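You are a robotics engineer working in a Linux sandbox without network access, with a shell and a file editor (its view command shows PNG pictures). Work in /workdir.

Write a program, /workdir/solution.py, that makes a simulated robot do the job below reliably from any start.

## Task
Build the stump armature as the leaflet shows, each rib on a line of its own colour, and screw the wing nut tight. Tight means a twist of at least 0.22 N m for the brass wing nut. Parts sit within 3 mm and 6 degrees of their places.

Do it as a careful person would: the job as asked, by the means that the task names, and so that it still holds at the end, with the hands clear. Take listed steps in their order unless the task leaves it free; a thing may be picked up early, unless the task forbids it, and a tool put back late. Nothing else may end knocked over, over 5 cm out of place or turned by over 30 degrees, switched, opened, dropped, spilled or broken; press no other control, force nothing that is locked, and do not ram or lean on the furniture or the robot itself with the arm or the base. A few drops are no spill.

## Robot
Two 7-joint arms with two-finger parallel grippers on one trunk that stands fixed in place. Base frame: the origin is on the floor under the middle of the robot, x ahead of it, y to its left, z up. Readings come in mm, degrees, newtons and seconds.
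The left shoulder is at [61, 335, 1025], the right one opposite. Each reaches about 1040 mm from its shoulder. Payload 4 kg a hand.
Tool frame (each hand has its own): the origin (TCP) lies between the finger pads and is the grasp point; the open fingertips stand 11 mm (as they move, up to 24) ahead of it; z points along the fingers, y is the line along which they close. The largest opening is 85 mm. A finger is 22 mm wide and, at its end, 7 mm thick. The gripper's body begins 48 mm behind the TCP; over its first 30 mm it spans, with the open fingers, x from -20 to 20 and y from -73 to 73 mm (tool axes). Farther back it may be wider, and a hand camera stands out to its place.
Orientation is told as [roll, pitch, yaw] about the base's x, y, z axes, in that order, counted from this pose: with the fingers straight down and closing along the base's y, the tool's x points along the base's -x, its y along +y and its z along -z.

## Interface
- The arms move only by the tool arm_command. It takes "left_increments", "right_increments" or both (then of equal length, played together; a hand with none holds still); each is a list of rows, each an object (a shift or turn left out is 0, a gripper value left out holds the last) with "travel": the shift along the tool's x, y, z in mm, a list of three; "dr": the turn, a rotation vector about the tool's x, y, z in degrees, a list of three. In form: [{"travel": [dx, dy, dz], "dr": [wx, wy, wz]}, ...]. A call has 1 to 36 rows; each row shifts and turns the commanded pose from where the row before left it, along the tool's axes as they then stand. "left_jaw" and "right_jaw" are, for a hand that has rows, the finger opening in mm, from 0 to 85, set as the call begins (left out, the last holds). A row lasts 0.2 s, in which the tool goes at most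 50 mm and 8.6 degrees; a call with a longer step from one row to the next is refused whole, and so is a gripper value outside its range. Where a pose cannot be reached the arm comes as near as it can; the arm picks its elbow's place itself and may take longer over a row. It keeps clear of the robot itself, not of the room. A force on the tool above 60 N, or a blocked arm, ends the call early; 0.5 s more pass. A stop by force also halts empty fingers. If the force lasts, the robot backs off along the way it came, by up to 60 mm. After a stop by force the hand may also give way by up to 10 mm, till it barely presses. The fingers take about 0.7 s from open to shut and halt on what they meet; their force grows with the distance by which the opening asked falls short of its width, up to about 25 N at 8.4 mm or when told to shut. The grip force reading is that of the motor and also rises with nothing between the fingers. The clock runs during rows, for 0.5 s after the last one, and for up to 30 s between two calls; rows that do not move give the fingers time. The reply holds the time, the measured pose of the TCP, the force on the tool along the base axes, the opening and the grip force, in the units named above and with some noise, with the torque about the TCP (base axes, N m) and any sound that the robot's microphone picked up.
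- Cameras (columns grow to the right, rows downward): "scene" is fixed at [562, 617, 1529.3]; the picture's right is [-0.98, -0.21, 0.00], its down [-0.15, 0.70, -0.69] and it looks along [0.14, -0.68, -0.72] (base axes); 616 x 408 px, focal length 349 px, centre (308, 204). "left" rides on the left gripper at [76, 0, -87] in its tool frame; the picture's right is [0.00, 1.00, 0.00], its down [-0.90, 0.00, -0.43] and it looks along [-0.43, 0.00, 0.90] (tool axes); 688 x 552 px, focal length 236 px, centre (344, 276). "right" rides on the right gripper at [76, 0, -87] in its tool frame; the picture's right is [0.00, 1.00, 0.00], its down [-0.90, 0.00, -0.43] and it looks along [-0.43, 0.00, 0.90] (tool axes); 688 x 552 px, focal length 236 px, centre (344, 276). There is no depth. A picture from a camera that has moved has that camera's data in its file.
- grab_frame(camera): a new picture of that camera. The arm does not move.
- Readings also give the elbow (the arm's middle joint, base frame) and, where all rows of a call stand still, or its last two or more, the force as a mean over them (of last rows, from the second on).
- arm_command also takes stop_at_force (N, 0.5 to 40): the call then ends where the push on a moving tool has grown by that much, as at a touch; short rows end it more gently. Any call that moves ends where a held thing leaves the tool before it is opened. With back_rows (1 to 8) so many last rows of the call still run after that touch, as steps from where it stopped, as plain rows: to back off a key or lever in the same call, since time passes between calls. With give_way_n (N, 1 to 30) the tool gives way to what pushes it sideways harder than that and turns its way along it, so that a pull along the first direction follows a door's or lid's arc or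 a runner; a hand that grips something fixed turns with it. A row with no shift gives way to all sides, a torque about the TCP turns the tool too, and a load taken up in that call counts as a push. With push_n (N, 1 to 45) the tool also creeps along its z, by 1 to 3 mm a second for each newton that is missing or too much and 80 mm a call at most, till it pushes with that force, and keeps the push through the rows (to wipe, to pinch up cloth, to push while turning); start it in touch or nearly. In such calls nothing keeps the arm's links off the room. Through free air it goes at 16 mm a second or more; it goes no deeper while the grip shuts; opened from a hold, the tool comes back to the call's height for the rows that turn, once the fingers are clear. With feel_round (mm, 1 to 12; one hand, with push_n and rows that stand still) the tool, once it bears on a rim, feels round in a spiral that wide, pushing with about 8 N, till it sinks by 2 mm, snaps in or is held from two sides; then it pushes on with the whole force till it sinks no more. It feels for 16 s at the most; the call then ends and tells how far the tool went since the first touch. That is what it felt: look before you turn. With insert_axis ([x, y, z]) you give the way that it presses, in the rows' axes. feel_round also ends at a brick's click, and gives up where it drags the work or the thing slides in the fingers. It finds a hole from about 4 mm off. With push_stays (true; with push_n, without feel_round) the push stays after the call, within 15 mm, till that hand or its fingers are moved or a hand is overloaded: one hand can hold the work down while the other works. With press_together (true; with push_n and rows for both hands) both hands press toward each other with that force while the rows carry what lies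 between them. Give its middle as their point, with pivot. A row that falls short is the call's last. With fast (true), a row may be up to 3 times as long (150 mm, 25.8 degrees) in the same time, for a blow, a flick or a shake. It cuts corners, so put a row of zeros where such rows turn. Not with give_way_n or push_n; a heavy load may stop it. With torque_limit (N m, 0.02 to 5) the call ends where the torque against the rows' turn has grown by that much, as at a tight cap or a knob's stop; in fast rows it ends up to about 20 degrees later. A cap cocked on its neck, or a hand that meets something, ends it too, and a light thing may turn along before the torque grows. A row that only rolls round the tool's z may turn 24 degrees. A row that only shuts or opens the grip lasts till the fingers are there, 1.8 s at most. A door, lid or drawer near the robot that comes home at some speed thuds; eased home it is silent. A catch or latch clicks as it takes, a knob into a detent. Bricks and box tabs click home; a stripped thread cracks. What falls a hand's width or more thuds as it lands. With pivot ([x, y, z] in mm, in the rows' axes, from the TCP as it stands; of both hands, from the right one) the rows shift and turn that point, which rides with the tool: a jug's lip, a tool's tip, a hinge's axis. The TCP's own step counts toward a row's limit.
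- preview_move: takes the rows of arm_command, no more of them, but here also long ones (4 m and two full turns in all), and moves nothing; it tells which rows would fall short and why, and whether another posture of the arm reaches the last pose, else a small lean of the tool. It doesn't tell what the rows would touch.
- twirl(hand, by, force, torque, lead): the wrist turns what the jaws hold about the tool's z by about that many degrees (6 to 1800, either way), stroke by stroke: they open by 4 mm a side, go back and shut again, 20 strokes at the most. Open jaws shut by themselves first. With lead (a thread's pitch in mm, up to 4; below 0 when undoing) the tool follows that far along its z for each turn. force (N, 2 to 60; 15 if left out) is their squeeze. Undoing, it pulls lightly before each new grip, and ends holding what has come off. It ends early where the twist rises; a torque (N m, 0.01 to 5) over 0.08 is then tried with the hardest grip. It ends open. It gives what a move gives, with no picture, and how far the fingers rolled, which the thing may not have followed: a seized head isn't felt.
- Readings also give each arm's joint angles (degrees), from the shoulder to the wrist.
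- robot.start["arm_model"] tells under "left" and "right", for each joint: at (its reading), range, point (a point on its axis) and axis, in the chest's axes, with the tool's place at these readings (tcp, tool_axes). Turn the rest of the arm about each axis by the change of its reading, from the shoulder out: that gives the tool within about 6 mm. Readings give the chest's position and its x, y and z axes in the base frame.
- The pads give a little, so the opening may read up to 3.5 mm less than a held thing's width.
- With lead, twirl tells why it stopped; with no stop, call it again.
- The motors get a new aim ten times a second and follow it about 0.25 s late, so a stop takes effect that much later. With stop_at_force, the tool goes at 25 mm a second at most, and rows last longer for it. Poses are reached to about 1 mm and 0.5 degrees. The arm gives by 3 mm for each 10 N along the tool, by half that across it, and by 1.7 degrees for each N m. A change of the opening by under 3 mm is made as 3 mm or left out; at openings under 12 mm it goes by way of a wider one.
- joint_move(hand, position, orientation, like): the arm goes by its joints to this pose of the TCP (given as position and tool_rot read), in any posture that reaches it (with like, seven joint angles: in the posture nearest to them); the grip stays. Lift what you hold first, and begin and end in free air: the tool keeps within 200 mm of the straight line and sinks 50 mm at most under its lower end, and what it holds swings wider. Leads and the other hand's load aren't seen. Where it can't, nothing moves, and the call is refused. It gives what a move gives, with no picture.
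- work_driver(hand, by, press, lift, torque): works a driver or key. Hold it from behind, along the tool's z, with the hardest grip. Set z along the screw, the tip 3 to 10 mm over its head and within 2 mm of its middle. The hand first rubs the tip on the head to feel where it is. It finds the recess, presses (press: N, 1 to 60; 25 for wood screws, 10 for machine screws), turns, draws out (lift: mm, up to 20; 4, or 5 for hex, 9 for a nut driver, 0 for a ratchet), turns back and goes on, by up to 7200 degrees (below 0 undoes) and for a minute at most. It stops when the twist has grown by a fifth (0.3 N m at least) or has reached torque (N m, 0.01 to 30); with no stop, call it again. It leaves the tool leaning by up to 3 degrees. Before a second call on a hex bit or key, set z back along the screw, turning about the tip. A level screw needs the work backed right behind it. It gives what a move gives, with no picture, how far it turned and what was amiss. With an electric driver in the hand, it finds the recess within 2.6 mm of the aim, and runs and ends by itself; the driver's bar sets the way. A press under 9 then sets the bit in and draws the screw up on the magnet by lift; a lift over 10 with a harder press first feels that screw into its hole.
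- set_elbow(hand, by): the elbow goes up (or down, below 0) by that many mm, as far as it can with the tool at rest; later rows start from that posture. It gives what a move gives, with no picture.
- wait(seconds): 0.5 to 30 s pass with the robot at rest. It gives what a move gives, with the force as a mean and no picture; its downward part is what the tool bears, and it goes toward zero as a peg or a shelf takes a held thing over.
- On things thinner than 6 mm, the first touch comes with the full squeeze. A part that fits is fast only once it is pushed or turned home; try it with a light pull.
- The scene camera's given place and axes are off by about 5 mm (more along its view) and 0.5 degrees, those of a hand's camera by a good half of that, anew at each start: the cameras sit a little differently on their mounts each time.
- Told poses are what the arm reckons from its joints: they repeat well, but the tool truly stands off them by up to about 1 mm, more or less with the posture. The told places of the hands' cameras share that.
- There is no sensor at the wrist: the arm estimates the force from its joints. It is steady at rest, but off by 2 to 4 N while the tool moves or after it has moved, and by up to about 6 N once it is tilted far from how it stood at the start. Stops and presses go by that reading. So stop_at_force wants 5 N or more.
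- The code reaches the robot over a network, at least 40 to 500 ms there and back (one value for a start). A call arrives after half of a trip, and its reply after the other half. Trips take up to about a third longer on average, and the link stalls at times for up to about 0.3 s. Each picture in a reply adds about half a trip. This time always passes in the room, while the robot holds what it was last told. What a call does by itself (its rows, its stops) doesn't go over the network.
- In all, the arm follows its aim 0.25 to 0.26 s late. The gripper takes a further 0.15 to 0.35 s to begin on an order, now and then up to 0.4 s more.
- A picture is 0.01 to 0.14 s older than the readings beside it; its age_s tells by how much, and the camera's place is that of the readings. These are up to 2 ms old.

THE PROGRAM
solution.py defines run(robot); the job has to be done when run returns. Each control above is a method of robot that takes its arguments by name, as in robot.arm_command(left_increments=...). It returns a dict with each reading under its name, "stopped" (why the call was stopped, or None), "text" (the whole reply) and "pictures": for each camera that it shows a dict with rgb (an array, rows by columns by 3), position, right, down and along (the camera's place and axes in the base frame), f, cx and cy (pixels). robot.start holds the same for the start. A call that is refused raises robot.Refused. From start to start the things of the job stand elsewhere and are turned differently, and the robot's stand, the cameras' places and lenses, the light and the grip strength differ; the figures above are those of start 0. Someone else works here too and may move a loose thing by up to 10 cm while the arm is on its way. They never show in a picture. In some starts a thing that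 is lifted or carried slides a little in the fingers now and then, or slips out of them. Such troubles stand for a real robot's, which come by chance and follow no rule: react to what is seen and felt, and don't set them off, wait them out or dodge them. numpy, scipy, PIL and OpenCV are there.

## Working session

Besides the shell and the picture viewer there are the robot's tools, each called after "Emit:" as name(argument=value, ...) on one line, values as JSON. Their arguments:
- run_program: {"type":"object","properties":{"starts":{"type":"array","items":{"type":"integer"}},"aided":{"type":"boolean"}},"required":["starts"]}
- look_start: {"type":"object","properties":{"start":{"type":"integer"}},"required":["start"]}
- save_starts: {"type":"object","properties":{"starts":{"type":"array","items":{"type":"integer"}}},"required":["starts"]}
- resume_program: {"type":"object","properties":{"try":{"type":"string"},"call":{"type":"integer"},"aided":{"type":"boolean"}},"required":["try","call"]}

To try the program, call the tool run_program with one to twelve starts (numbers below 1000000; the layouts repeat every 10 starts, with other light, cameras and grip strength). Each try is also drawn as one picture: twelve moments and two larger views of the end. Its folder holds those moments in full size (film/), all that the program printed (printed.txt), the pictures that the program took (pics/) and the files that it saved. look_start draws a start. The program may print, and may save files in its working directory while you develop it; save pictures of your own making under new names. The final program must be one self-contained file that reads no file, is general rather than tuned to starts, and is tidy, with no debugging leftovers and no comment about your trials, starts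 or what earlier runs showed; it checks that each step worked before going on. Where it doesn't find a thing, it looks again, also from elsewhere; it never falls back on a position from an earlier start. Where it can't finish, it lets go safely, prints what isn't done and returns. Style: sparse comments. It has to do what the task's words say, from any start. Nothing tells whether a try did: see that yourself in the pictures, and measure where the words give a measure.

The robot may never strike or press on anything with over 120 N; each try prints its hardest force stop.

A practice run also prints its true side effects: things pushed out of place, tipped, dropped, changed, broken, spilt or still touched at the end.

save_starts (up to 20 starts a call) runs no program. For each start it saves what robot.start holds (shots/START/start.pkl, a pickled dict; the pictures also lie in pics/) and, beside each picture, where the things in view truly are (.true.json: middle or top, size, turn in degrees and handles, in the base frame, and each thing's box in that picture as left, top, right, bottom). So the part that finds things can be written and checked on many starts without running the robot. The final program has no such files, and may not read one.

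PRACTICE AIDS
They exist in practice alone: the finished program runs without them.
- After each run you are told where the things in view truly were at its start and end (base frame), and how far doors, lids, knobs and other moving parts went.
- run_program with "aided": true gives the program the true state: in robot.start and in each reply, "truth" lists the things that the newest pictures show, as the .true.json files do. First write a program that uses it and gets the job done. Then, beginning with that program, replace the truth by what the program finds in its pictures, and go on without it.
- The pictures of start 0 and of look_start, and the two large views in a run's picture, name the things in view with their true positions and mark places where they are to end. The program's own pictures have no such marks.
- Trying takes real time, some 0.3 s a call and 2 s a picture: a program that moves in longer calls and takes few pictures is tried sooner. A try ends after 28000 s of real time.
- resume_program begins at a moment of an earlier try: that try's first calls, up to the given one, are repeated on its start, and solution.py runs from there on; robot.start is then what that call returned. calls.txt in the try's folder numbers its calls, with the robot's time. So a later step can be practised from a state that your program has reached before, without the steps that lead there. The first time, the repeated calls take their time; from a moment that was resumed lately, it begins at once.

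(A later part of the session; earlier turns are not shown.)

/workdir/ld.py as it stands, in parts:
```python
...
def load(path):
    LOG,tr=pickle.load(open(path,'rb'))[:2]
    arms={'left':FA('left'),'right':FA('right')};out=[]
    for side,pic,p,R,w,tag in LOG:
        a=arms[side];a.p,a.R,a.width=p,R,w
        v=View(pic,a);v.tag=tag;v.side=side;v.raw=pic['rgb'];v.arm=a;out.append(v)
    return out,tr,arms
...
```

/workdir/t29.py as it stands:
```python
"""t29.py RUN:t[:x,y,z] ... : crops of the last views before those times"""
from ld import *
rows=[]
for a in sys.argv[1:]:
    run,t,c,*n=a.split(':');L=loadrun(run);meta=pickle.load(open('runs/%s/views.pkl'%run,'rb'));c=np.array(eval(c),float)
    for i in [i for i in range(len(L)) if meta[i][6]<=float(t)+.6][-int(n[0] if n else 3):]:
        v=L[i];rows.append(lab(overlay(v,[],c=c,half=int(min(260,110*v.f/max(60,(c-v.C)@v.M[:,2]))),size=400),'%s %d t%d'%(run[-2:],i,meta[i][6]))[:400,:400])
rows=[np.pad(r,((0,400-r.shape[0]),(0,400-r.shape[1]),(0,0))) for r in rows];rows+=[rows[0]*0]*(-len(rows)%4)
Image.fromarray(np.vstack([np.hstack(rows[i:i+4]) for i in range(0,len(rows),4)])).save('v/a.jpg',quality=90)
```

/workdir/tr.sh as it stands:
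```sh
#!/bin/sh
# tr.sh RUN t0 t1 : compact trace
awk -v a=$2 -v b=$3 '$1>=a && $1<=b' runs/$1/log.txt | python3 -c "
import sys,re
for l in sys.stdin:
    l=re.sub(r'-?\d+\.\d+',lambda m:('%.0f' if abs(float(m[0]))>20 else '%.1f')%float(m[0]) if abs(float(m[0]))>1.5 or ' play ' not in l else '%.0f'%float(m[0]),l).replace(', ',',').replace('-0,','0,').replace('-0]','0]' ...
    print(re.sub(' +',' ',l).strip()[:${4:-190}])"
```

Emit:
run_program(starts=[60,62,63,64,65,67,68,69], aided=true)

```text
start 60: the program ran to its end; ended at 955 s after 422 calls; force stops 0; side effects: none; picture: runs/023_start60/film.png
truly, at the start (base frame, mm): armature base middle [673.0, -114.0, 834.0], turned -81.0 degrees; large slotted disc middle [610.0, 103.0, 752.0], turned -88.0 degrees; spacer tube middle [706.0, 210.0, 750.0], turned -76.0 degrees; small slotted disc middle [607.0, 262.0, 752.0], turned -55.0 degrees; spacer tube middle [719.0, 265.0, 750.0], turned -106.0 degrees; small slotted disc middle [780.0, 89.0, 752.0], turned -32.0 degrees; spacer tube middle [667.0, 358.0, 750.0], turned -82.0 degrees; red root rib middle [754.0, -302.0, 811.0], turned -1.0 degrees; blue branch rib middle [749.0, -440.0, 811.0], turned -1.0 degrees; red root rib middle [753.0, -348.0, 811.0], turned -1.0 degrees; blue branch rib middle [749.0, -486.0, 811.0], turned -1.0 degrees; red root rib middle [753.0, -394.0, 811.0], turned -1.0 degrees; blue branch rib middle [748.0, -532.0, 811.0], turned -1.0 degrees; branch stub middle [601.0, -273.0, 762.0], turned -105.0 degrees; branch stub middle [608.0, -363.0, 762.0], turned -89.0 degrees; branch stub middle [608.0, -412.0, 762.0], turned -96.0 degrees
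truly, at the end (base frame, mm): armature base middle [673.0, -114.0, 834.0], turned -81.0 degrees; large slotted disc middle [673.0, -113.0, 796.0], turned -140.0 degrees; small slotted disc middle [673.0, -113.0, 884.0], turned -140.0 degrees; small slotted disc middle [673.0, -114.0, 840.0], turned -80.0 degrees; red root rib middle [613.0, -92.0, 829.0], turned 161.0 degrees; blue branch rib middle [662.0, -54.0, 829.0], turned 101.0 degrees; red root rib middle [721.0, -73.0, 829.0], turned 41.0 degrees; blue branch rib middle [627.0, -153.0, 829.0], turned -139.0 degrees; red root rib middle [684.0, -175.0, 829.0], turned -79.0 degrees; blue branch rib middle [635.0, -319.0, 761.0], turned -20.0 degrees; branch stub middle [589.0, -297.0, 749.0], turned 137.0 degrees; branch stub middle [649.0, -341.0, 749.0], turned -162.0 degrees; branch stub middle [612.0, -413.0, 762.0], turned -95.0 degrees; crown ring middle [835.0, 236.0, 754.0], turned -95.0 degrees; brass wing nut middle [588.0, -336.0, 748.0], turned 40.0 degrees; rib rack middle [750.0, -417.0, 751.0], turned -91.0 degrees
Trying again: the blue rib slipped out.
Trying again: the blue rib is not where it was.
Trying again: the blue rib was not gripped.
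Trying again: the blue rib was not gripped.
Trying again: the blue rib was not gripped.
Trying again: the blue rib was not gripped.
Trying again: the blue rib was not gripped.
Trying again: the blue rib was not gripped.
Stopped: a step kept going wrong. Not built in: 1 x cap, 1 x wing nut, 3 x stub, 1 x blue rib.

start 62: the program ran to its end; ended at 578 s after 251 calls; force stops 0; side effects: none; picture: runs/023_start62/film.png
truly, at the start (base frame, mm): armature base middle [683.0, -105.0, 834.0], turned -93.0 degrees; large slotted disc middle [606.0, 95.0, 752.0], turned -86.0 degrees; spacer tube middle [836.0, 81.0, 750.0], turned -96.0 degrees; small slotted disc middle [637.0, 278.0, 752.0], turned -60.0 degrees; spacer tube middle [728.0, 255.0, 750.0], turned -90.0 degrees; small slotted disc middle [731.0, 96.0, 752.0], turned -90.0 degrees; spacer tube middle [746.0, 346.0, 750.0], turned -79.0 degrees; red root rib middle [741.0, -272.0, 811.0], turned -1.0 degrees; blue branch rib middle [735.0, -410.0, 811.0], turned -1.0 degrees; red root rib middle [740.0, -318.0, 811.0], turned -1.0 degrees; blue branch rib middle [734.0, -456.0, 811.0], turned -1.0 degrees; red root rib middle [739.0, -364.0, 811.0], turned -1.0 degrees; blue branch rib middle [732.0, -502.0, 811.0], turned -1.0 degrees; branch stub middle [634.0, -250.0, 762.0], turned -84.0 degrees; branch stub middle [560.0, -315.0, 762.0], turned -69.0 degrees; branch stub middle [563.0, -430.0, 762.0], turned -107.0 degrees
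truly, at the end (base frame, mm): armature base middle [683.0, -105.0, 834.0], turned -93.0 degrees; large slotted disc middle [684.0, -105.0, 796.0], turned -153.0 degrees; small slotted disc middle [683.0, -105.0, 884.0], turned -153.0 degrees; small slotted disc middle [683.0, -105.0, 840.0], turned -153.0 degrees; red root rib middle [850.0, -242.0, 764.0], turned 140.0 degrees; blue branch rib middle [735.0, -410.0, 811.0], turned -1.0 degrees; red root rib middle [740.0, -318.0, 811.0], turned -1.0 degrees; blue branch rib middle [734.0, -456.0, 811.0], turned -1.0 degrees; red root rib middle [739.0, -364.0, 811.0], turned -1.0 degrees; blue branch rib middle [732.0, -502.0, 811.0], turned -1.0 degrees; branch stub middle [634.0, -250.0, 762.0], turned -84.0 degrees; branch stub middle [560.0, -315.0, 762.0], turned -69.0 degrees; branch stub middle [563.0, -430.0, 762.0], turned -107.0 degrees; crown ring middle [808.0, 246.0, 754.0], turned -80.0 degrees; brass wing nut middle [634.0, -501.0, 751.0], turned -18.0 degrees; rib rack middle [735.0, -387.0, 751.0], turned -91.0 degrees
Trying again: the spacer slipped out.
Trying again: the spacer slipped out.
Trying again: the red rib slipped out.
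Stopped: a red rib is missing. Not built in: 1 x cap, 1 x wing nut, 3 x stub, 3 x red rib, 3 x blue rib.

start 63: the program ran to its end; ended at 1275 s after 548 calls; force stops 0; side effects: ar spacer1 on the floor; picture: runs/023_start63/film.png
truly, at the start (base frame, mm): armature base middle [636.0, -103.0, 834.0], turned -98.0 degrees; large slotted disc middle [641.0, 105.0, 752.0], turned -90.0 degrees; spacer tube middle [728.0, 204.0, 750.0], turned -85.0 degrees; small slotted disc middle [625.0, 279.0, 752.0], turned -59.0 degrees; spacer tube middle [724.0, 247.0, 750.0], turned -88.0 degrees; small slotted disc middle [786.0, 104.0, 752.0], turned -52.0 degrees; spacer tube middle [770.0, 346.0, 750.0], turned -70.0 degrees; red root rib middle [744.0, -325.0, 811.0], turned 1.0 degrees; blue branch rib middle [744.0, -463.0, 811.0], turned 1.0 degrees; red root rib middle [745.0, -371.0, 811.0], turned 1.0 degrees; blue branch rib middle [744.0, -509.0, 811.0], turned 1.0 degrees; red root rib middle [746.0, -417.0, 811.0], turned 1.0 degrees; blue branch rib middle [745.0, -555.0, 811.0], turned 1.0 degrees; branch stub middle [632.0, -268.0, 762.0], turned -101.0 degrees; branch stub middle [582.0, -334.0, 762.0], turned -71.0 degrees; branch stub middle [647.0, -394.0, 762.0], turned -124.0 degrees
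truly, at the end (base frame, mm): armature base middle [635.0, -103.0, 834.0], turned -98.0 degrees; large slotted disc middle [635.0, -103.0, 796.0], turned -98.0 degrees; small slotted disc middle [625.0, 279.0, 752.0], turned -59.0 degrees; small slotted disc middle [635.0, -102.0, 840.0], turned -38.0 degrees; red root rib middle [744.0, -325.0, 811.0], turned 1.0 degrees; blue branch rib middle [744.0, -463.0, 811.0], turned 1.0 degrees; red root rib middle [745.0, -371.0, 811.0], turned 1.0 degrees; blue branch rib middle [744.0, -509.0, 811.0], turned 1.0 degrees; red root rib middle [746.0, -417.0, 811.0], turned 1.0 degrees; blue branch rib middle [745.0, -555.0, 811.0], turned 1.0 degrees; branch stub middle [632.0, -268.0, 762.0], turned -101.0 degrees; branch stub middle [582.0, -334.0, 762.0], turned -71.0 degrees; branch stub middle [647.0, -394.0, 762.0], turned -124.0 degrees; crown ring middle [816.0, 251.0, 754.0], turned -115.0 degrees; brass wing nut middle [627.0, -466.0, 751.0], turned -18.0 degrees; vent pin middle [651.0, 545.0, 779.0], turned -90.0 degrees
Trying again: the spacer slipped out.
Trying again: the spacer is not where it was.
Trying again: the spacer slipped out.
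Trying again: the spacer slipped out.
Trying again: the spacer is not where it was.
Trying again: the spacer was not gripped.
Stopped: a fallen spacer could not be stood up. Not built in: 1 x spacer, 1 x small disc, 1 x cap, 1 x wing nut, 3 x stub, 3 x red rib, 3 x blue rib.

start 64: the program ran to its end; ended at 816 s after 336 calls; force stops 0; side effects: mb vent tipped; mb vent was pushed out of place; mb vent was dropped, not set down; picture: runs/023_start64/film.png
truly, at the start (base frame, mm): armature base middle [693.0, -113.0, 834.0], turned -86.0 degrees; large slotted disc middle [575.0, 90.0, 752.0], turned -76.0 degrees; spacer tube middle [745.0, 188.0, 750.0], turned -119.0 degrees; small slotted disc middle [634.0, 242.0, 752.0], turned -47.0 degrees; spacer tube middle [777.0, 265.0, 750.0], turned -82.0 degrees; small slotted disc middle [767.0, 86.0, 752.0], turned -73.0 degrees; spacer tube middle [657.0, 341.0, 750.0], turned -92.0 degrees; red root rib middle [769.0, -278.0, 811.0], turned -7.0 degrees; blue branch rib middle [750.0, -415.0, 811.0], turned -7.0 degrees; red root rib middle [764.0, -324.0, 811.0], turned -7.0 degrees; blue branch rib middle [744.0, -460.0, 811.0], turned -7.0 degrees; red root rib middle [758.0, -369.0, 811.0], turned -7.0 degrees; blue branch rib middle [739.0, -506.0, 811.0], turned -7.0 degrees; branch stub middle [572.0, -281.0, 762.0], turned -123.0 degrees; branch stub middle [520.0, -260.0, 762.0], turned -101.0 degrees; branch stub middle [654.0, -394.0, 762.0], turned -109.0 degrees
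truly, at the end (base frame, mm): armature base middle [691.0, -112.0, 834.0], turned -86.0 degrees; large slotted disc middle [691.0, -112.0, 796.0], turned -146.0 degrees; small slotted disc middle [691.0, -113.0, 884.0], turned -86.0 degrees; small slotted disc middle [691.0, -112.0, 840.0], turned 154.0 degrees; red root rib middle [634.0, -85.0, 829.0], turned 155.0 degrees; blue branch rib middle [750.0, -415.0, 811.0], turned -7.0 degrees; red root rib middle [859.0, -262.0, 764.0], turned 138.0 degrees; blue branch rib middle [744.0, -460.0, 811.0], turned -7.0 degrees; red root rib middle [758.0, -369.0, 811.0], turned -7.0 degrees; blue branch rib middle [739.0, -506.0, 811.0], turned -7.0 degrees; branch stub middle [572.0, -281.0, 762.0], turned -123.0 degrees; branch stub middle [520.0, -260.0, 762.0], turned -101.0 degrees; branch stub middle [654.0, -394.0, 762.0], turned -109.0 degrees; crown ring middle [878.0, 254.0, 754.0], turned -84.0 degrees; brass wing nut middle [545.0, -355.0, 751.0], turned -48.0 degrees; rib rack middle [752.0, -392.0, 751.0], turned -97.0 degrees
Trying again: the large disc slipped out.
Trying again: the spacer slipped out.
Trying again: the small disc slipped out.
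Trying again: the spacer was not gripped.
Trying again: the spacer was not gripped.
Trying again: the red rib slipped out.
Stopped: a red rib is missing. Not built in: 1 x cap, 1 x wing nut, 3 x stub, 2 x red rib, 3 x blue rib.

start 65: the program ran to its end; ended at 1563 s after 665 calls; force stops 0; side effects: none; picture: runs/023_start65/film.png
truly, at the start (base frame, mm): armature base middle [647.0, -116.0, 834.0], turned -90.0 degrees; large slotted disc middle [577.0, 93.0, 752.0], turned -77.0 degrees; spacer tube middle [842.0, 120.0, 750.0], turned -103.0 degrees; small slotted disc middle [625.0, 244.0, 752.0], turned -65.0 degrees; spacer tube middle [732.0, 201.0, 750.0], turned -104.0 degrees; small slotted disc middle [750.0, 72.0, 752.0], turned -59.0 degrees; spacer tube middle [736.0, 317.0, 750.0], turned -84.0 degrees; red root rib middle [734.0, -302.0, 811.0], turned -1.0 degrees; blue branch rib middle [728.0, -440.0, 811.0], turned -1.0 degrees; red root rib middle [733.0, -348.0, 811.0], turned -1.0 degrees; blue branch rib middle [727.0, -486.0, 811.0], turned -1.0 degrees; red root rib middle [732.0, -394.0, 811.0], turned -1.0 degrees; blue branch rib middle [726.0, -532.0, 811.0], turned -1.0 degrees; branch stub middle [556.0, -296.0, 762.0], turned -76.0 degrees; branch stub middle [635.0, -316.0, 762.0], turned -79.0 degrees; branch stub middle [535.0, -385.0, 762.0], turned -125.0 degrees
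truly, at the end (base frame, mm): armature base middle [647.0, -116.0, 834.0], turned -90.0 degrees; large slotted disc middle [647.0, -116.0, 796.0], turned -151.0 degrees; small slotted disc middle [647.0, -116.0, 884.0], turned -152.0 degrees; small slotted disc middle [647.0, -116.0, 840.0], turned -91.0 degrees; red root rib middle [593.0, -84.0, 829.0], turned 150.0 degrees; blue branch rib middle [648.0, -56.0, 829.0], turned 90.0 degrees; red root rib middle [702.0, -85.0, 829.0], turned 30.0 degrees; blue branch rib middle [594.0, -145.0, 829.0], turned -150.0 degrees; red root rib middle [646.0, -179.0, 829.0], turned -91.0 degrees; blue branch rib middle [699.0, -147.0, 829.0], turned -30.0 degrees; branch stub middle [563.0, -164.0, 843.0], turned -94.0 degrees; branch stub middle [648.0, -19.0, 843.0], turned 47.0 degrees; branch stub middle [730.0, -166.0, 843.0], turned 106.0 degrees; crown ring middle [646.0, -116.0, 903.0], turned -101.0 degrees; brass wing nut middle [647.0, -116.0, 929.0], turned 129.0 degrees; vent pin middle [651.0, 545.0, 779.0], turned -90.0 degrees
Trying again: the small disc slipped out.
Trying again: the red rib slipped out.
Trying again: the red rib is not where it was.
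Trying again: the blue rib slipped out.
Trying again: the wing nut slipped out.
Trying again: the stub slipped out.
Trying again: the stub slipped out.

start 67: the program ran to its end; ended at 1099 s after 517 calls; force stops 0; side effects: none; picture: runs/023_start67/film.png
truly, at the start (base frame, mm): armature base middle [661.0, -98.0, 834.0], turned -90.0 degrees; large slotted disc middle [618.0, 97.0, 752.0], turned -92.0 degrees; spacer tube middle [717.0, 202.0, 750.0], turned -108.0 degrees; small slotted disc middle [628.0, 275.0, 752.0], turned -71.0 degrees; spacer tube middle [723.0, 263.0, 750.0], turned -87.0 degrees; small slotted disc middle [804.0, 101.0, 752.0], turned -63.0 degrees; spacer tube middle [745.0, 336.0, 750.0], turned -103.0 degrees; red root rib middle [748.0, -303.0, 811.0], turned -4.0 degrees; blue branch rib middle [735.0, -440.0, 811.0], turned -4.0 degrees; red root rib middle [744.0, -349.0, 811.0], turned -4.0 degrees; blue branch rib middle [732.0, -486.0, 811.0], turned -4.0 degrees; red root rib middle [741.0, -395.0, 811.0], turned -4.0 degrees; blue branch rib middle [728.0, -532.0, 811.0], turned -4.0 degrees; branch stub middle [520.0, -269.0, 762.0], turned -118.0 degrees; branch stub middle [692.0, -238.0, 762.0], turned -92.0 degrees; branch stub middle [565.0, -383.0, 762.0], turned -91.0 degrees
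truly, at the end (base frame, mm): armature base middle [661.0, -97.0, 834.0], turned -90.0 degrees; large slotted disc middle [661.0, -97.0, 796.0], turned -150.0 degrees; small slotted disc middle [661.0, -97.0, 884.0], turned -152.0 degrees; small slotted disc middle [661.0, -97.0, 840.0], turned -91.0 degrees; red root rib middle [607.0, -65.0, 829.0], turned 150.0 degrees; blue branch rib middle [662.0, -37.0, 829.0], turned 90.0 degrees; red root rib middle [716.0, -66.0, 829.0], turned 30.0 degrees; blue branch rib middle [608.0, -127.0, 829.0], turned -150.0 degrees; red root rib middle [660.0, -160.0, 829.0], turned -90.0 degrees; blue branch rib middle [713.0, -128.0, 829.0], turned -30.0 degrees; branch stub middle [577.0, -146.0, 843.0], turned 133.0 degrees; branch stub middle [662.0, 0.0, 843.0], turned -71.0 degrees; branch stub middle [745.0, -146.0, 843.0], turned -33.0 degrees; crown ring middle [661.0, -97.0, 903.0], turned -150.0 degrees; brass wing nut middle [661.0, -97.0, 929.0], turned -54.0 degrees; rib rack middle [736.0, -418.0, 751.0], turned -94.0 degrees
Trying again: the red rib slipped out.
Trying again: the blue rib slipped out.
Trying again: the wing nut slipped out.

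start 68: the program ran to its end; ended at 638 s after 273 calls; force stops 0; side effects: none; picture: runs/023_start68/film.png
truly, at the start (base frame, mm): armature base middle [692.0, -126.0, 834.0], turned -89.0 degrees; large slotted disc middle [581.0, 66.0, 752.0], turned -103.0 degrees; spacer tube middle [675.0, 250.0, 750.0], turned -96.0 degrees; small slotted disc middle [582.0, 232.0, 752.0], turned -68.0 degrees; spacer tube middle [738.0, 185.0, 750.0], turned -67.0 degrees; small slotted disc middle [759.0, 91.0, 752.0], turned -33.0 degrees; spacer tube middle [676.0, 354.0, 750.0], turned -124.0 degrees; red root rib middle [734.0, -304.0, 811.0], turned 3.0 degrees; blue branch rib middle [738.0, -442.0, 811.0], turned 3.0 degrees; red root rib middle [737.0, -350.0, 811.0], turned 3.0 degrees; blue branch rib middle [740.0, -488.0, 811.0], turned 3.0 degrees; red root rib middle [739.0, -396.0, 811.0], turned 3.0 degrees; blue branch rib middle [743.0, -534.0, 811.0], turned 3.0 degrees; branch stub middle [622.0, -285.0, 762.0], turned -67.0 degrees; branch stub middle [632.0, -352.0, 762.0], turned -70.0 degrees; branch stub middle [546.0, -289.0, 762.0], turned -78.0 degrees
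truly, at the end (base frame, mm): armature base middle [692.0, -126.0, 834.0], turned -89.0 degrees; large slotted disc middle [692.0, -126.0, 796.0], turned -150.0 degrees; small slotted disc middle [692.0, -126.0, 884.0], turned 150.0 degrees; small slotted disc middle [692.0, -126.0, 840.0], turned -89.0 degrees; red root rib middle [818.0, -306.0, 764.0], turned 129.0 degrees; blue branch rib middle [738.0, -442.0, 811.0], turned 3.0 degrees; red root rib middle [737.0, -350.0, 811.0], turned 3.0 degrees; blue branch rib middle [740.0, -488.0, 811.0], turned 3.0 degrees; red root rib middle [739.0, -396.0, 811.0], turned 3.0 degrees; blue branch rib middle [743.0, -534.0, 811.0], turned 3.0 degrees; branch stub middle [622.0, -285.0, 762.0], turned -67.0 degrees; branch stub middle [632.0, -352.0, 762.0], turned -70.0 degrees; branch stub middle [546.0, -289.0, 762.0], turned -78.0 degrees; crown ring middle [877.0, 241.0, 754.0], turned -99.0 degrees; brass wing nut middle [578.0, -355.0, 751.0], turned -10.0 degrees; rib rack middle [737.0, -419.0, 751.0], turned -87.0 degrees
Trying again: the spacer slipped out.
Trying again: the spacer slipped out.
Trying again: the small disc slipped out.
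Trying again: the red rib slipped out.
Stopped: a red rib is missing. Not built in: 1 x cap, 1 x wing nut, 3 x stub, 3 x red rib, 3 x blue rib.

start 69: the program ran to its end; ended at 533 s after 244 calls; force stops 0; side effects: none; picture: runs/023_start69/film.png
truly, at the start (base frame, mm): armature base middle [646.0, -99.0, 834.0], turned -85.0 degrees; large slotted disc middle [623.0, 102.0, 752.0], turned -93.0 degrees; spacer tube middle [731.0, 199.0, 750.0], turned -71.0 degrees; small slotted disc middle [601.0, 272.0, 752.0], turned -108.0 degrees; spacer tube middle [745.0, 247.0, 750.0], turned -76.0 degrees; small slotted disc middle [771.0, 106.0, 752.0], turned -65.0 degrees; spacer tube middle [750.0, 294.0, 750.0], turned -93.0 degrees; red root rib middle [760.0, -298.0, 811.0], turned 1.0 degrees; blue branch rib middle [759.0, -436.0, 811.0], turned 1.0 degrees; red root rib middle [761.0, -344.0, 811.0], turned 1.0 degrees; blue branch rib middle [759.0, -482.0, 811.0], turned 1.0 degrees; red root rib middle [761.0, -390.0, 811.0], turned 1.0 degrees; blue branch rib middle [760.0, -528.0, 811.0], turned 1.0 degrees; branch stub middle [540.0, -263.0, 762.0], turned -86.0 degrees; branch stub middle [639.0, -318.0, 762.0], turned -90.0 degrees; branch stub middle [631.0, -427.0, 762.0], turned -89.0 degrees
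truly, at the end (base frame, mm): armature base middle [646.0, -99.0, 834.0], turned -85.0 degrees; large slotted disc middle [647.0, -99.0, 796.0], turned -146.0 degrees; small slotted disc middle [647.0, -99.0, 884.0], turned 154.0 degrees; small slotted disc middle [646.0, -99.0, 840.0], turned -146.0 degrees; red root rib middle [611.0, -418.0, 751.0], turned 14.0 degrees; blue branch rib middle [759.0, -437.0, 811.0], turned 1.0 degrees; red root rib middle [590.0, -72.0, 829.0], turned 155.0 degrees; blue branch rib middle [759.0, -483.0, 811.0], turned 1.0 degrees; red root rib middle [761.0, -391.0, 811.0], turned 1.0 degrees; blue branch rib middle [760.0, -529.0, 811.0], turned 1.0 degrees; branch stub middle [540.0, -263.0, 762.0], turned -86.0 degrees; branch stub middle [639.0, -318.0, 762.0], turned -90.0 degrees; branch stub middle [633.0, -427.0, 762.0], turned -90.0 degrees; crown ring middle [880.0, 305.0, 754.0], turned -102.0 degrees; brass wing nut middle [571.0, -421.0, 754.0], turned -70.0 degrees; vent pin middle [651.0, 545.0, 779.0], turned -90.0 degrees
Trying again: the small disc slipped out.
Trying again: the red rib slipped out.
Trying again: the red rib is not where it was.
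Trying again: the arm met something on its way.
Stopped: the red rib slipped out. Not built in: 1 x cap, 1 x wing nut, 3 x stub, 2 x red rib, 3 x blue rib.
```

```bash
cd /workdir; for f in runs/*/log.txt; do awk -v f=$f '/DROP/{d=$1} /slipped/{if(!(d && $1-d<4)) print f,$0}' $f; done; grep -il "slip\|left the" runs/0[01]*/printed.txt | head -30
```

```text
runs/009_start3/log.txt 84 AGAIN the spacer slipped out
runs/011_start0/log.txt 272 AGAIN the small disc slipped out
runs/011_start3/log.txt 387 AGAIN the blue rib slipped out
runs/013_start0/log.txt 604 AGAIN the wing nut slipped out
runs/015_start0/log.txt 608 AGAIN the wing nut slipped out
runs/020_start44/log.txt 324 AGAIN the small disc slipped out
runs/022_start57/log.txt 228 AGAIN the small disc slipped out
runs/022_start59/log.txt 270 AGAIN the small disc slipped out
runs/023_start63/log.txt 275 AGAIN the spacer slipped out
runs/023_start65/log.txt 164 AGAIN the small disc slipped out
runs/005_start7/printed.txt
runs/009_start3/printed.txt
runs/011_start0/printed.txt
runs/011_start3/printed.txt
runs/013_start0/printed.txt
runs/015_start0/printed.txt
```

```bash
cd /workdir; for s in 60 62 63 64 68 69; do echo == $s; grep -E 'DROP|AGAIN|HUNTED|stand up|drag|^[0-9]+ down|REFUSED|60 N|blocked|over the limit' runs/023_start$s/log.txt | sed 's/\.[0-9]*\([],)]\)/\1/g; s/err.* F / F /; s/, /,/g' | cut -c1-135 | tail -24; done
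```

```text
== 60
588 REFUSED [556,-306,988] [9,30,-4,78,17,75,-108] [59,53,38,91,44,71,51]
588 REFUSED [556,-306,988] [9,30,-4,78,17,75,-108] [25,49,-19,91,72,102,33]
599 down [80,73,47]
609 AGAIN the blue rib is not where it was
644 HUNTED blue rib [603,-371,760] 83.08 truth [(606,-372,762)]
644 drag blue rib [603,-371,760] [30,52,0] [589,-380,790] [0,0,-1] 6.57
669 HUNTED blue rib [632,-318,758] 85.56 truth [(634,-319,761)]
697 stand up blue rib [632,-318,758] 85.56 cost 11.35 [604,-332,771] [0,-0,-0] [0,0,0] to [539,-545,740] 7.91 0.0
707 AGAIN the blue rib was not gripped
715 HUNTED blue rib [632,-318,759] 85.5 truth [(635,-319,761)]
746 stand up blue rib [632,-318,759] 85.5 cost 11.11 [604,-332,772] [0,-0,-0] [0,0,0] to [539,-545,740] 7.91 0.0
756 AGAIN the blue rib was not gripped
764 HUNTED blue rib [632,-318,759] 85.6 truth [(635,-319,761)]
794 stand up blue rib [632,-318,759] 85.6 cost 10.13 [605,-333,771] [0,-0,-0] [0,0,-0] to [539,-563,740] 6.03 0.0
804 AGAIN the blue rib was not gripped
811 HUNTED blue rib [632,-317,759] 85.15 truth [(635,-319,761)]
841 stand up blue rib [632,-317,759] 85.15 cost 9.83 [605,-333,771] [0,-0,-0] [0,0,0] to [539,-545,740] 7.91 0.0
851 AGAIN the blue rib was not gripped
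861 HUNTED blue rib [632,-318,759] 85.19 truth [(635,-319,761)]
890 stand up blue rib [632,-318,759] 85.19 cost 9.84 [606,-334,771] [0,-0,-0] [0,0,0] to [539,-545,740] 7.91 0.0
901 AGAIN the blue rib was not gripped
908 HUNTED blue rib [632,-318,759] 85.09 truth [(635,-319,761)]
936 stand up blue rib [632,-318,759] 85.09 cost 9.84 [606,-334,771] [0,-0,-0] [0,0,-0] to [539,-563,740] 6.03 0.0
947 AGAIN the blue rib was not gripped
== 62
74 DROP spacer 8 [683,53,948]
76 AGAIN the spacer slipped out
83 HUNTED spacer [684,53,750] 0.0 truth [(684,53,750)]
253 DROP spacer 6 [699,127,795]
255 AGAIN the spacer slipped out
277 HUNTED spacer [720,213,750] 0.0 truth [(720,212,750)]
362 DROP red rib 15 [742,-138,808]
363 AGAIN the red rib slipped out
570 HUNTED red rib None None truth [(739,-364,811),(850,-242,764),(740,-318,811)]
== 63
798 drag spacer [948,-39,752] [-60,0,0] [948,-39,788] [0,0,-1] 1000.0
834 HUNTED spacer [947,-69,764] 67.29 truth [(635,-102,774)]
841 stand up spacer [947,-69,764] 112.71 cost 67.94 [936,-64,774] [0,-0,-0] [0,0,0] to [633,449,752] 10.73 90.0
863 AGAIN the spacer was not gripped
899 HUNTED spacer [990,-226,791] 57.18 truth [(635,-102,774)]
899 drag spacer [990,-226,791] [-60,0,0] [989,-226,830] [0,0,-1] 1000.0
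937 HUNTED spacer [991,-214,799] 45.5 truth [(635,-103,818)]
937 drag spacer [991,-214,799] [-60,0,0] [990,-214,839] [0,0,-1] 1000.0
980 HUNTED spacer [973,-78,759] 56.71 truth [(635,-102,774)]
980 drag spacer [973,-78,759] [-60,0,0] [973,-78,799] [0,0,-1] 1000.0
1020 HUNTED spacer [973,-77,760] 56.32 truth [(635,-102,774)]
1020 drag spacer [973,-77,760] [-60,0,0] [973,-78,799] [0,0,-1] 1000.0
1063 HUNTED spacer [973,-77,761] 56.06 truth [(635,-102,774)]
1063 drag spacer [973,-77,761] [-60,0,0] [973,-77,800] [0,0,-1] 1000.0
1104 HUNTED spacer [991,-211,799] 46.16 truth [(635,-103,818)]
1104 drag spacer [991,-211,799] [-60,0,0] [991,-211,839] [0,0,-1] 1000.0
1126 HUNTED spacer [973,-189,775] 64.97 truth [(635,-102,774)]
1126 drag spacer [973,-189,775] [-60,0,0] [973,-188,813] [0,0,-1] 1000.0
1176 HUNTED spacer [986,-230,791] 61.28 truth [(635,-102,774)]
1176 drag spacer [986,-230,791] [-60,0,0] [985,-230,830] [0,0,-1] 1000.0
1218 HUNTED spacer [986,-230,791] 61.19 truth [(635,-103,774)]
1218 drag spacer [986,-230,791] [-60,0,0] [986,-230,829] [0,0,-1] 1000.0
1242 HUNTED spacer [967,-215,761] 44.19 truth [(635,-103,774)]
1242 drag spacer [967,-215,761] [-60,0,0] [966,-216,800] [0,0,-1] 1000.0
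== 64
128 DROP large disc 8 [690,48,947]
130 AGAIN the large disc slipped out
138 HUNTED large disc [683,51,765] 14.53 truth [(684,50,765)]
203 DROP spacer 4 [718,122,793]
204 AGAIN the spacer slipped out
212 HUNTED spacer [695,118,747] 88.56 truth [(697,117,751)]
224 stand up spacer [695,118,747] 91.44 cost 5.93 [695,132,766] [-0,-0,-0] [0,0,-0] to [635,460,740] 12.64 0.0
260 down [1,0,25]
319 DROP small disc 12 [690,47,872]
321 AGAIN the small disc slipped out
328 HUNTED small disc [687,49,752] 0.0 truth [(689,48,752)]
390 AGAIN the spacer was not gripped
398 HUNTED spacer [658,341,750] 0.0 truth [(660,339,750)]
425 AGAIN the spacer was not gripped
432 HUNTED spacer [659,341,750] 0.0 truth [(661,339,750)]
569 DROP red rib 15 [753,-138,808]
570 AGAIN the red rib slipped out
807 HUNTED red rib None None truth [(758,-369,811),(859,-262,764),(634,-85,829)]
== 68
71 DROP spacer 8 [690,34,949]
73 AGAIN the spacer slipped out
95 HUNTED spacer [739,76,758] 1.23 truth [(739,76,759)]
238 DROP spacer 10 [691,35,872]
239 AGAIN the spacer slipped out
247 HUNTED spacer [696,30,750] 0.0 truth [(697,30,750)]
306 DROP small disc 15 [691,33,948]
307 AGAIN the small disc slipped out
314 HUNTED small disc [692,33,752] 0.0 truth [(692,33,752)]
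382 DROP red rib 14 [735,-170,810]
384 AGAIN the red rib slipped out
630 HUNTED red rib None None truth [(737,-350,811),(739,-396,811),(818,-306,764)]
== 69
173 DROP small disc 7 [646,61,911]
175 AGAIN the small disc slipped out
182 HUNTED small disc [648,65,752] 0.0 truth [(648,64,752)]
321 DROP red rib 11 [696,-136,809]
322 AGAIN the red rib slipped out
363 HUNTED red rib [786,-289,765] 90.01 truth [(785,-289,766)]
411 stand up red rib [786,-289,765] 90.01 cost 75.48 [788,-309,786] [0,-0,-0] [-0,0,-0] to [607,-615,744] 158.66 90.0
430 REFUSED [614,-535,915] [15,34,28,109,64,18,73] [-40,54,-0,61,-42,84,-58]
430 REFUSED [614,-535,915] [15,34,28,109,64,18,73] [-48,55,-18,61,-28,79,-65]
430 REFUSED [614,-535,915] [15,34,28,109,64,18,73] [-32,55,18,61,-54,91,-53]
430 REFUSED [614,-535,915] [15,34,28,109,64,18,73] [-55,58,-35,61,-14,76,-74]
438 down [49,148,114]
447 stand up red rib [595,-540,744] 90.0 cost 6.09 [622,-515,762] [-0,-0,-1] [-0,-0,0] to [537,-349,740] 14.0 0.0
458 AGAIN the red rib is not where it was
471 HUNTED red rib [600,-520,744] 89.86 truth [(599,-519,744)]
505 stand up red rib [600,-520,744] 89.86 cost 6.24 [572,-516,762] [0,0,-1] [0,0,0] to [537,-349,740] 14.0 0.0
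523 AGAIN the arm met something on its way
```

```bash
cd /workdir; python3 t29.py 023_start62:375:850,-242,764:2 023_start64:582:859,-262,764:2 023_start68:396:818,-306,764:2 023_start60:700:634,-319,761:2; grep -h "pinned\|glimpse" runs/023_start62/log.txt | awk '$1>360' | cut -c1-70 | head -30
```

```text
370 glimpse red rib [845.7, -235.2, 779.0] 90.0 0.14
370 glimpse red rib [735.8, -309.4, 805.5] 0.0 0.11
370 glimpse red rib [712.3, -324.1, 805.5] 0.0 0.11
370 pinned red rib [815.2, -158.8, 902.3] 155.65 0.35
370 pinned red rib [844.2, -237.9, 779.3] 88.38 0.54
370 pinned red rib [744.1, -347.1, 833.7] 139.92 0.53
370 pinned red rib [749.3, -350.6, 830.8] 35.28 0.64
397 glimpse red rib [749.6, -318.7, 805.5] 0.0 0.28
397 glimpse red rib [736.2, -325.4, 827.5] 0.0 0.23
397 glimpse red rib [724.4, -303.2, 827.5] 0.0 0.12
397 pinned red rib [745.2, -318.5, 807.9] 3.39 0.57
397 pinned red rib [744.3, -319.4, 847.8] 49.3 0.49
397 pinned red rib [734.9, -325.3, 854.8] 135.35 0.61
415 glimpse red rib [735.2, -324.3, 805.5] 0.0 0.26
415 glimpse red rib [722.5, -323.1, 827.5] 0.0 0.24
415 glimpse red rib [850.4, -246.7, 779.0] 90.0 0.18
415 glimpse red rib [726.9, -362.6, 805.5] 0.0 0.17
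415 pinned red rib [742.4, -329.3, 833.0] 14.94 0.69
415 pinned red rib [722.9, -323.9, 825.2] 11.71 0.64
415 pinned red rib [848.0, -243.1, 763.8] 104.95 0.62
415 pinned red rib [745.6, -383.8, 817.9] 18.82 0.68
448 pinned red rib [732.2, -371.9, 809.8] 5.71 0.63
469 glimpse red rib [852.3, -240.2, 779.0] 90.0 0.13
469 glimpse red rib [867.0, -237.0, 801.0] 90.0 0.11
469 pinned red rib [849.9, -243.2, 784.3] 90.5 0.55
469 pinned red rib [837.2, -213.1, 801.9] 146.23 0.55
492 glimpse red rib [749.6, -308.2, 805.5] 0.0 0.17
492 glimpse red rib [749.4, -356.2, 805.5] 0.0 0.13
492 pinned red rib [762.8, -339.2, 811.4] 142.53 0.83
492 pinned red rib [750.8, -334.8, 802.5] 148.17 0.65
```

View /workdir/v/a.jpg

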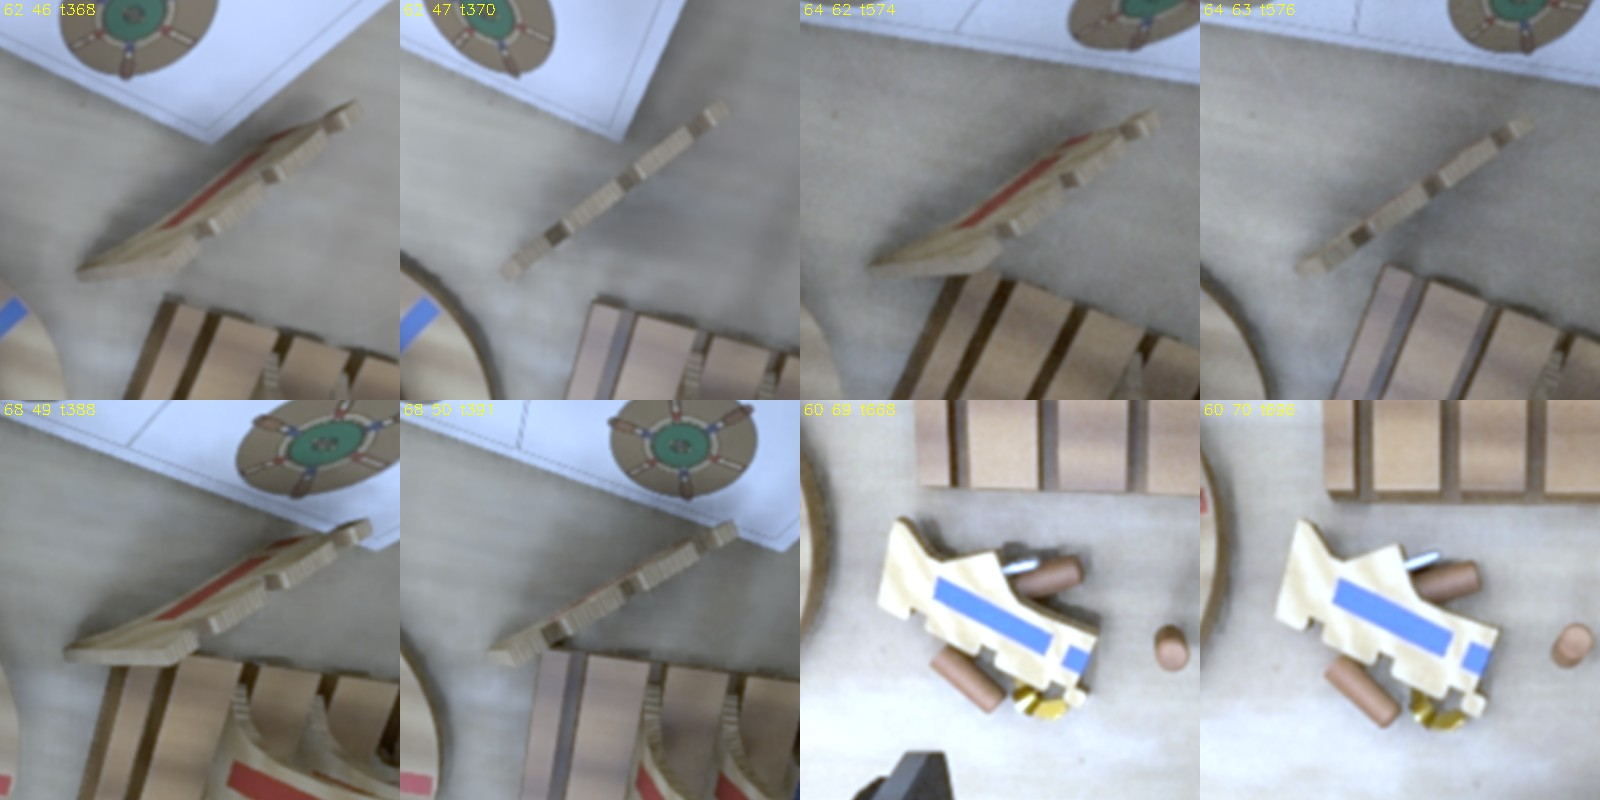

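```bash
cd /workdir; grep -c REFUSED runs/022*/log.txt runs/023*/log.txt | grep -v ":0"; ./tr.sh 023_start69 505 533 175; echo; ./tr.sh 023_start64 212 264 165 | grep -v pinned; ./tr.sh 023_start64 378 392 150
```

```text
runs/023_start60/log.txt:4
runs/023_start65/log.txt:8
runs/023_start69/log.txt:4
505 r play [520,-370,1000] err [0,-1,-1] 0 F [1,-1,0] T 0 w 85 [-14,11,-9,107,0,42,5]
505 stand up red rib [600,-520,745] 90 cost 6.2 [573,-516,762] [0.2,0.1,-1.0] [0.8,0.5,0.3] to [537,-349,740] 14.0 0.0
508 r play [573,-516,975] err 0 0 F [1.7,-1,-1] T 0 w 58 [-40,31,-21,83,-1,59,52]
509 r play [573,-516,808] err [1,0,0] 0 F [1,-1,1] T -0 w 58 [-38,44,-18,95,1,33,53]
509 close [-0.3,0.4,-0.1] 0.9
510 r play [572,-516,792] err [1,0,1] 0 F [2.1,0,-1.6] T 0 w 58 [-38,45,-18,96,2,31,53]
512 r play [572,-516,762] err 0 0 F [-1,1,0] T 0 w 58 [-38,48,-18,96,2,28,53] {'stop_at_force': 8}
514 r play [572,-516,762] err [0,0,2.0] 0 F [-1,3.2,3.4] T -0 w 48 [-38,48,-18,96,2,28,54]
517 r play [554,-324,977] err [-1,0,0] 0 F [2.3,1.6,-1.6] T -0 w 48 [-27,25,-28,93,0,55,51]
521 r jump [554,-324,977] err [0.4,-0.8,-0.4] [0.0,0.2,0.0] F [1.2,-0.1,-4.4] T 0.0 w 48 [35,49,0,92,64,91,36]
523 r play [554,-324,852] err [0,-1,-1] 0 F [-1,0,-1.7] T 0 w 23 [35,63,1,90,64,85,25] STOP 4 the held thing left the tool; the commanded
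523 AGAIN the arm met something on its way
526 r play [573,-516,915] err [0,1,0] 0 F [2.4,-1,-4.9] T -0 w 0 [16,59,8,82,62,84,39]
527 r play [573,-516,915] err [0,1,0] 0 F [2.7,-1,-4.8] T -0 w 20.0 [16,59,8,82,62,84,39]
529 r play [573,-516,1060] err [-1,0,0] 0 F [2.1,-1,-3.1] T -0 w 20.0 [17,46,9,80,63,91,54]
533 r jump [500,-380,1060] err [0.5,0.0,-0.7] [-0.1,-0.2,-0.1] F [1.4,-1.4,-1.1] T -0.0 w 20.0 [-6,11,1,92,-2,66,8]

212 l play [727,203,973] err [-1,-1,1] 0 F [0,-1,0] T 0 w 85 [8,46,-5,51,2,71,6]
212 glimpse spacer [696,117,752] 90 0.7
212 glimpse spacer [674,-57,774] 90 0.2
212 glimpse spacer [766,91,752] 90 0.2
212 HUNTED spacer [696,119,748] 89 truth [(697,117,751)]
224 l play [520,370,1000] err [0,-1,1] 0 F [-1,-1,1] T -0 w 85 [-8,11,-2,107,-2,42,7]
224 stand up spacer [696,119,748] 91 cost 5.9 [696,132,767] [-0.0,-0.5,-0.9] [0.0,0.9,-0.5] to [635,460,740] 12.6 0.0
226 l play [520,369,1050] err [0,-1,0] 0 F [-1,0,0] T -0 w 85 [-8,8,-2,101,-2,51,7]
233 l jump [696,132,1050] err [0.1,-0.1,0.3] [-0.1,0.0,-0.0] F [-0.7,-0.9,-0.7] T 0.0 w 85 [4,51,0,35,-30,92,-95]
234 l play [696,132,915] err 0 0 F [1,0,0] T 0 w 37 [3,53,-1,54,-31,73,-84]
236 l play [696,132,812] err 0 0 F 0 T 0 w 37 [3,60,-2,60,-33,62,-78]
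236 close [-0.1,-0.8,0.1] 0.5
236 l play [696,132,797] err 0 0 F [-1,0,1] T 0 w 37 [3,61,-2,60,-33,61,-77]
238 l play [696,132,767] err 0 0 F [0,-1,0] T 0 w 37 [3,64,-2,60,-33,59,-75] {'stop_at_force': 8}
240 l play [696,132,767] err 0 0 F [0,-1,1] T 0 w 24 [3,64,-2,60,-33,59,-75]
243 l play [631,479,914] err 0 0 F [0,-1.9,0] T 0 w 24 [-26,43,6,75,-37,67,-74]
256 l jump [631,479,914] err [0.3,-0.1,0.3] [0.3,0.1,0.3] F [-0.1,-1.0,0.1] T 0.1 w 24 [-39,64,0,54,-53,97,127]
257 l play [631,479,788] err [0,0,1.8] 0 F [-1,-3.5,3.2] T 0 w 24 [-39,76,1,52,-53,91,135]
259 l play [631,479,754] err [1,1,36] 0 F [0,-2,3.0] T 0 w 24 [-39,75,1,52,-53,91,135] {'stop_at_force': 5} STOP 4 F changed by as much as w
260 l play [631,479,754] err [1,0,36] 0 F [1,-1,2.8] T -0 w 24 [-39,75,1,52,-52,91,135] {'stop_at_force': 7} STOP 5 F changed by as much as w
260 down [1.0,0.7,26]
261 l play [632,479,789] err [-1,0,0] 0 F [0,-1,4.2] T 0 w 42 [-39,76,1,52,-52,91,135]
263 l play [622,522,883] err [0,1,-1] 0 F [0,-2,1] T 0 w 42 [-42,70,0,45,-51,101,127]
263 fetch spacer [635,460,740] 12.6 -11.7
264 l play [622,522,1050] err 0 0 F [0,-1,0] T 0 w 42 [-43,61,-2,35,-54,112,110]
383 l jump [625,342,915] err [-0.0,0.2,0.0] [-0.2,-0.1,-0.2] F [-0.8,-0.5,1.8] T 0.1 w 50 [-3,30,0,131,4,-36,-2]
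384 l play [625,342,815] err 0 0 F [0,-1,3.8] T 0 w 50 [-2,48,1,132,3,-56,-1]
384 spot spacer [656,342,740] 0.0 0.7 1.0
386 l play [644,342,794] err 0 0 F [-1,-1,2.3] T 0 w 37 [-2,52,1,128,3,-55,-1]
388 l play [644,342,764] err [3.5,0,6.5] [0,-1,0] F [0,0,3.0] T 0 w 37 [-1,56,1,127,2,-59,-1] {'stop_at_force': 8} STOP 1 F changed by as much as w
389 l play [647,341,770] err 0 0 F [0,0,2.4] T 0 w 37 [-1,56,1,127,2,-59,-1]
390 l play [647,341,820] err [-1,0,0] 0 F [1.6,0,3.4] T -0 w 37 [-1,48,1,129,2,-52,-1]
390 AGAIN the spacer was not gripped
```

```bash
cd /workdir; grep -E 'DROP|AGAIN|HUNTED|stand up|drag|^[0-9]+ down|REFUSED|60 N|blocked|over the limit' runs/023_start63/log.txt | sed 's/\.[0-9]*\([],)]\)/\1/g; s/err.* F / F /; s/, /,/g' | cut -c1-135 | head -18; ./tr.sh 023_start63 268 276 150; python3 - <<'EOF'
import json,glob
seen={}
for f in sorted(glob.glob('shots/*/pics/*.true.json')):
    d=json.load(open(f));s=f.split('/')[1]
    for t in (d if isinstance(d,list) else d.get('things',d.get('truth',[]))):
        if not any(k in t['name'] for k in ('rib','disc','spacer','stub','armature','crown','nut')): seen.setdefault((t['name'],tuple(t.get('centre',t.get('middle',[]))),tuple(t.get('size',[]))),[]).append(s)
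for k,v in seen.items(): print(k,sorted(set(v)))
EOF
```

```text
67 DROP spacer 7 [685,130,795]
69 AGAIN the spacer slipped out
77 HUNTED spacer [705,126,753] 25.68 truth [(706,127,754)]
92 stand up spacer [705,126,753] 25.68 cost 0.05 [702,125,771] [0,0,-0] [0,0,0] to [635,440,740] 100.73 0.0
117 down [1,0,-0]
186 AGAIN the spacer is not where it was
216 HUNTED spacer [765,172,750] 0.0 truth [(766,173,750)]
230 DROP spacer 8 [635,57,910]
232 AGAIN the spacer slipped out
258 HUNTED spacer [504,93,750] 88.33 truth [(505,94,751)]
262 stand up spacer [504,93,750] 91.67 cost 3.62 [517,89,767] [-0,0,-0] [0,-0,-0] to [635,440,740] 10.73 0.0
275 AGAIN the spacer slipped out
474 HUNTED spacer [917,-102,765] 75.47 truth [(635,-103,774)]
481 stand up spacer [917,-102,765] 104.53 cost 13.58 [900,-102,775] [0,-0,-0] [-0,-0,-0] to [635,440,740] -19.27 0.0
491 AGAIN the spacer is not where it was
710 HUNTED spacer [948,-39,752] 87.45 truth [(635,-103,774)]
798 drag spacer [948,-39,752] [-60,0,0] [948,-39,788] [0,0,-1] 1000.0
834 HUNTED spacer [947,-69,764] 67.29 truth [(635,-102,774)]
268 l jump [517,89,915] err [-0.1,-0.3,0.2] [0.1,0.2,-0.0] F [-0.6,2.0,1.2] T 0.1 w 37 [26,60,0,41,-3,110,-5]
269 l play [517,89,812] err [0,0,1] 0 F [0,2.9,1.7] T 0 w 37 [26,65,0,47,-3,98,-5]
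269 close [-1.7,0.8,0.2] 0.8
270 l play [516,90,798] err 0 0 F [-1.6,2.1,1.6] T 0 w 37 [26,66,0,49,-3,95,-4]
272 l play [516,90,768] err 0 0 F [1,2.3,1] T 0 w 37 [26,68,0,50,-3,92,-4] {'stop_at_force': 8}
273 l play [516,90,768] err 0 0 F [1,2.2,1] T 0 w 24 [26,68,0,50,-3,92,-4]
275 l play [632,457,913] err [-66,-210,-90] [0,7.9,-23] F [1,1.8,2.4] T 0 w 0 [9,60,3,56,-5,90,-2] STOP 7 the held thing left the tool; the commanded 
275 AGAIN the spacer slipped out
```

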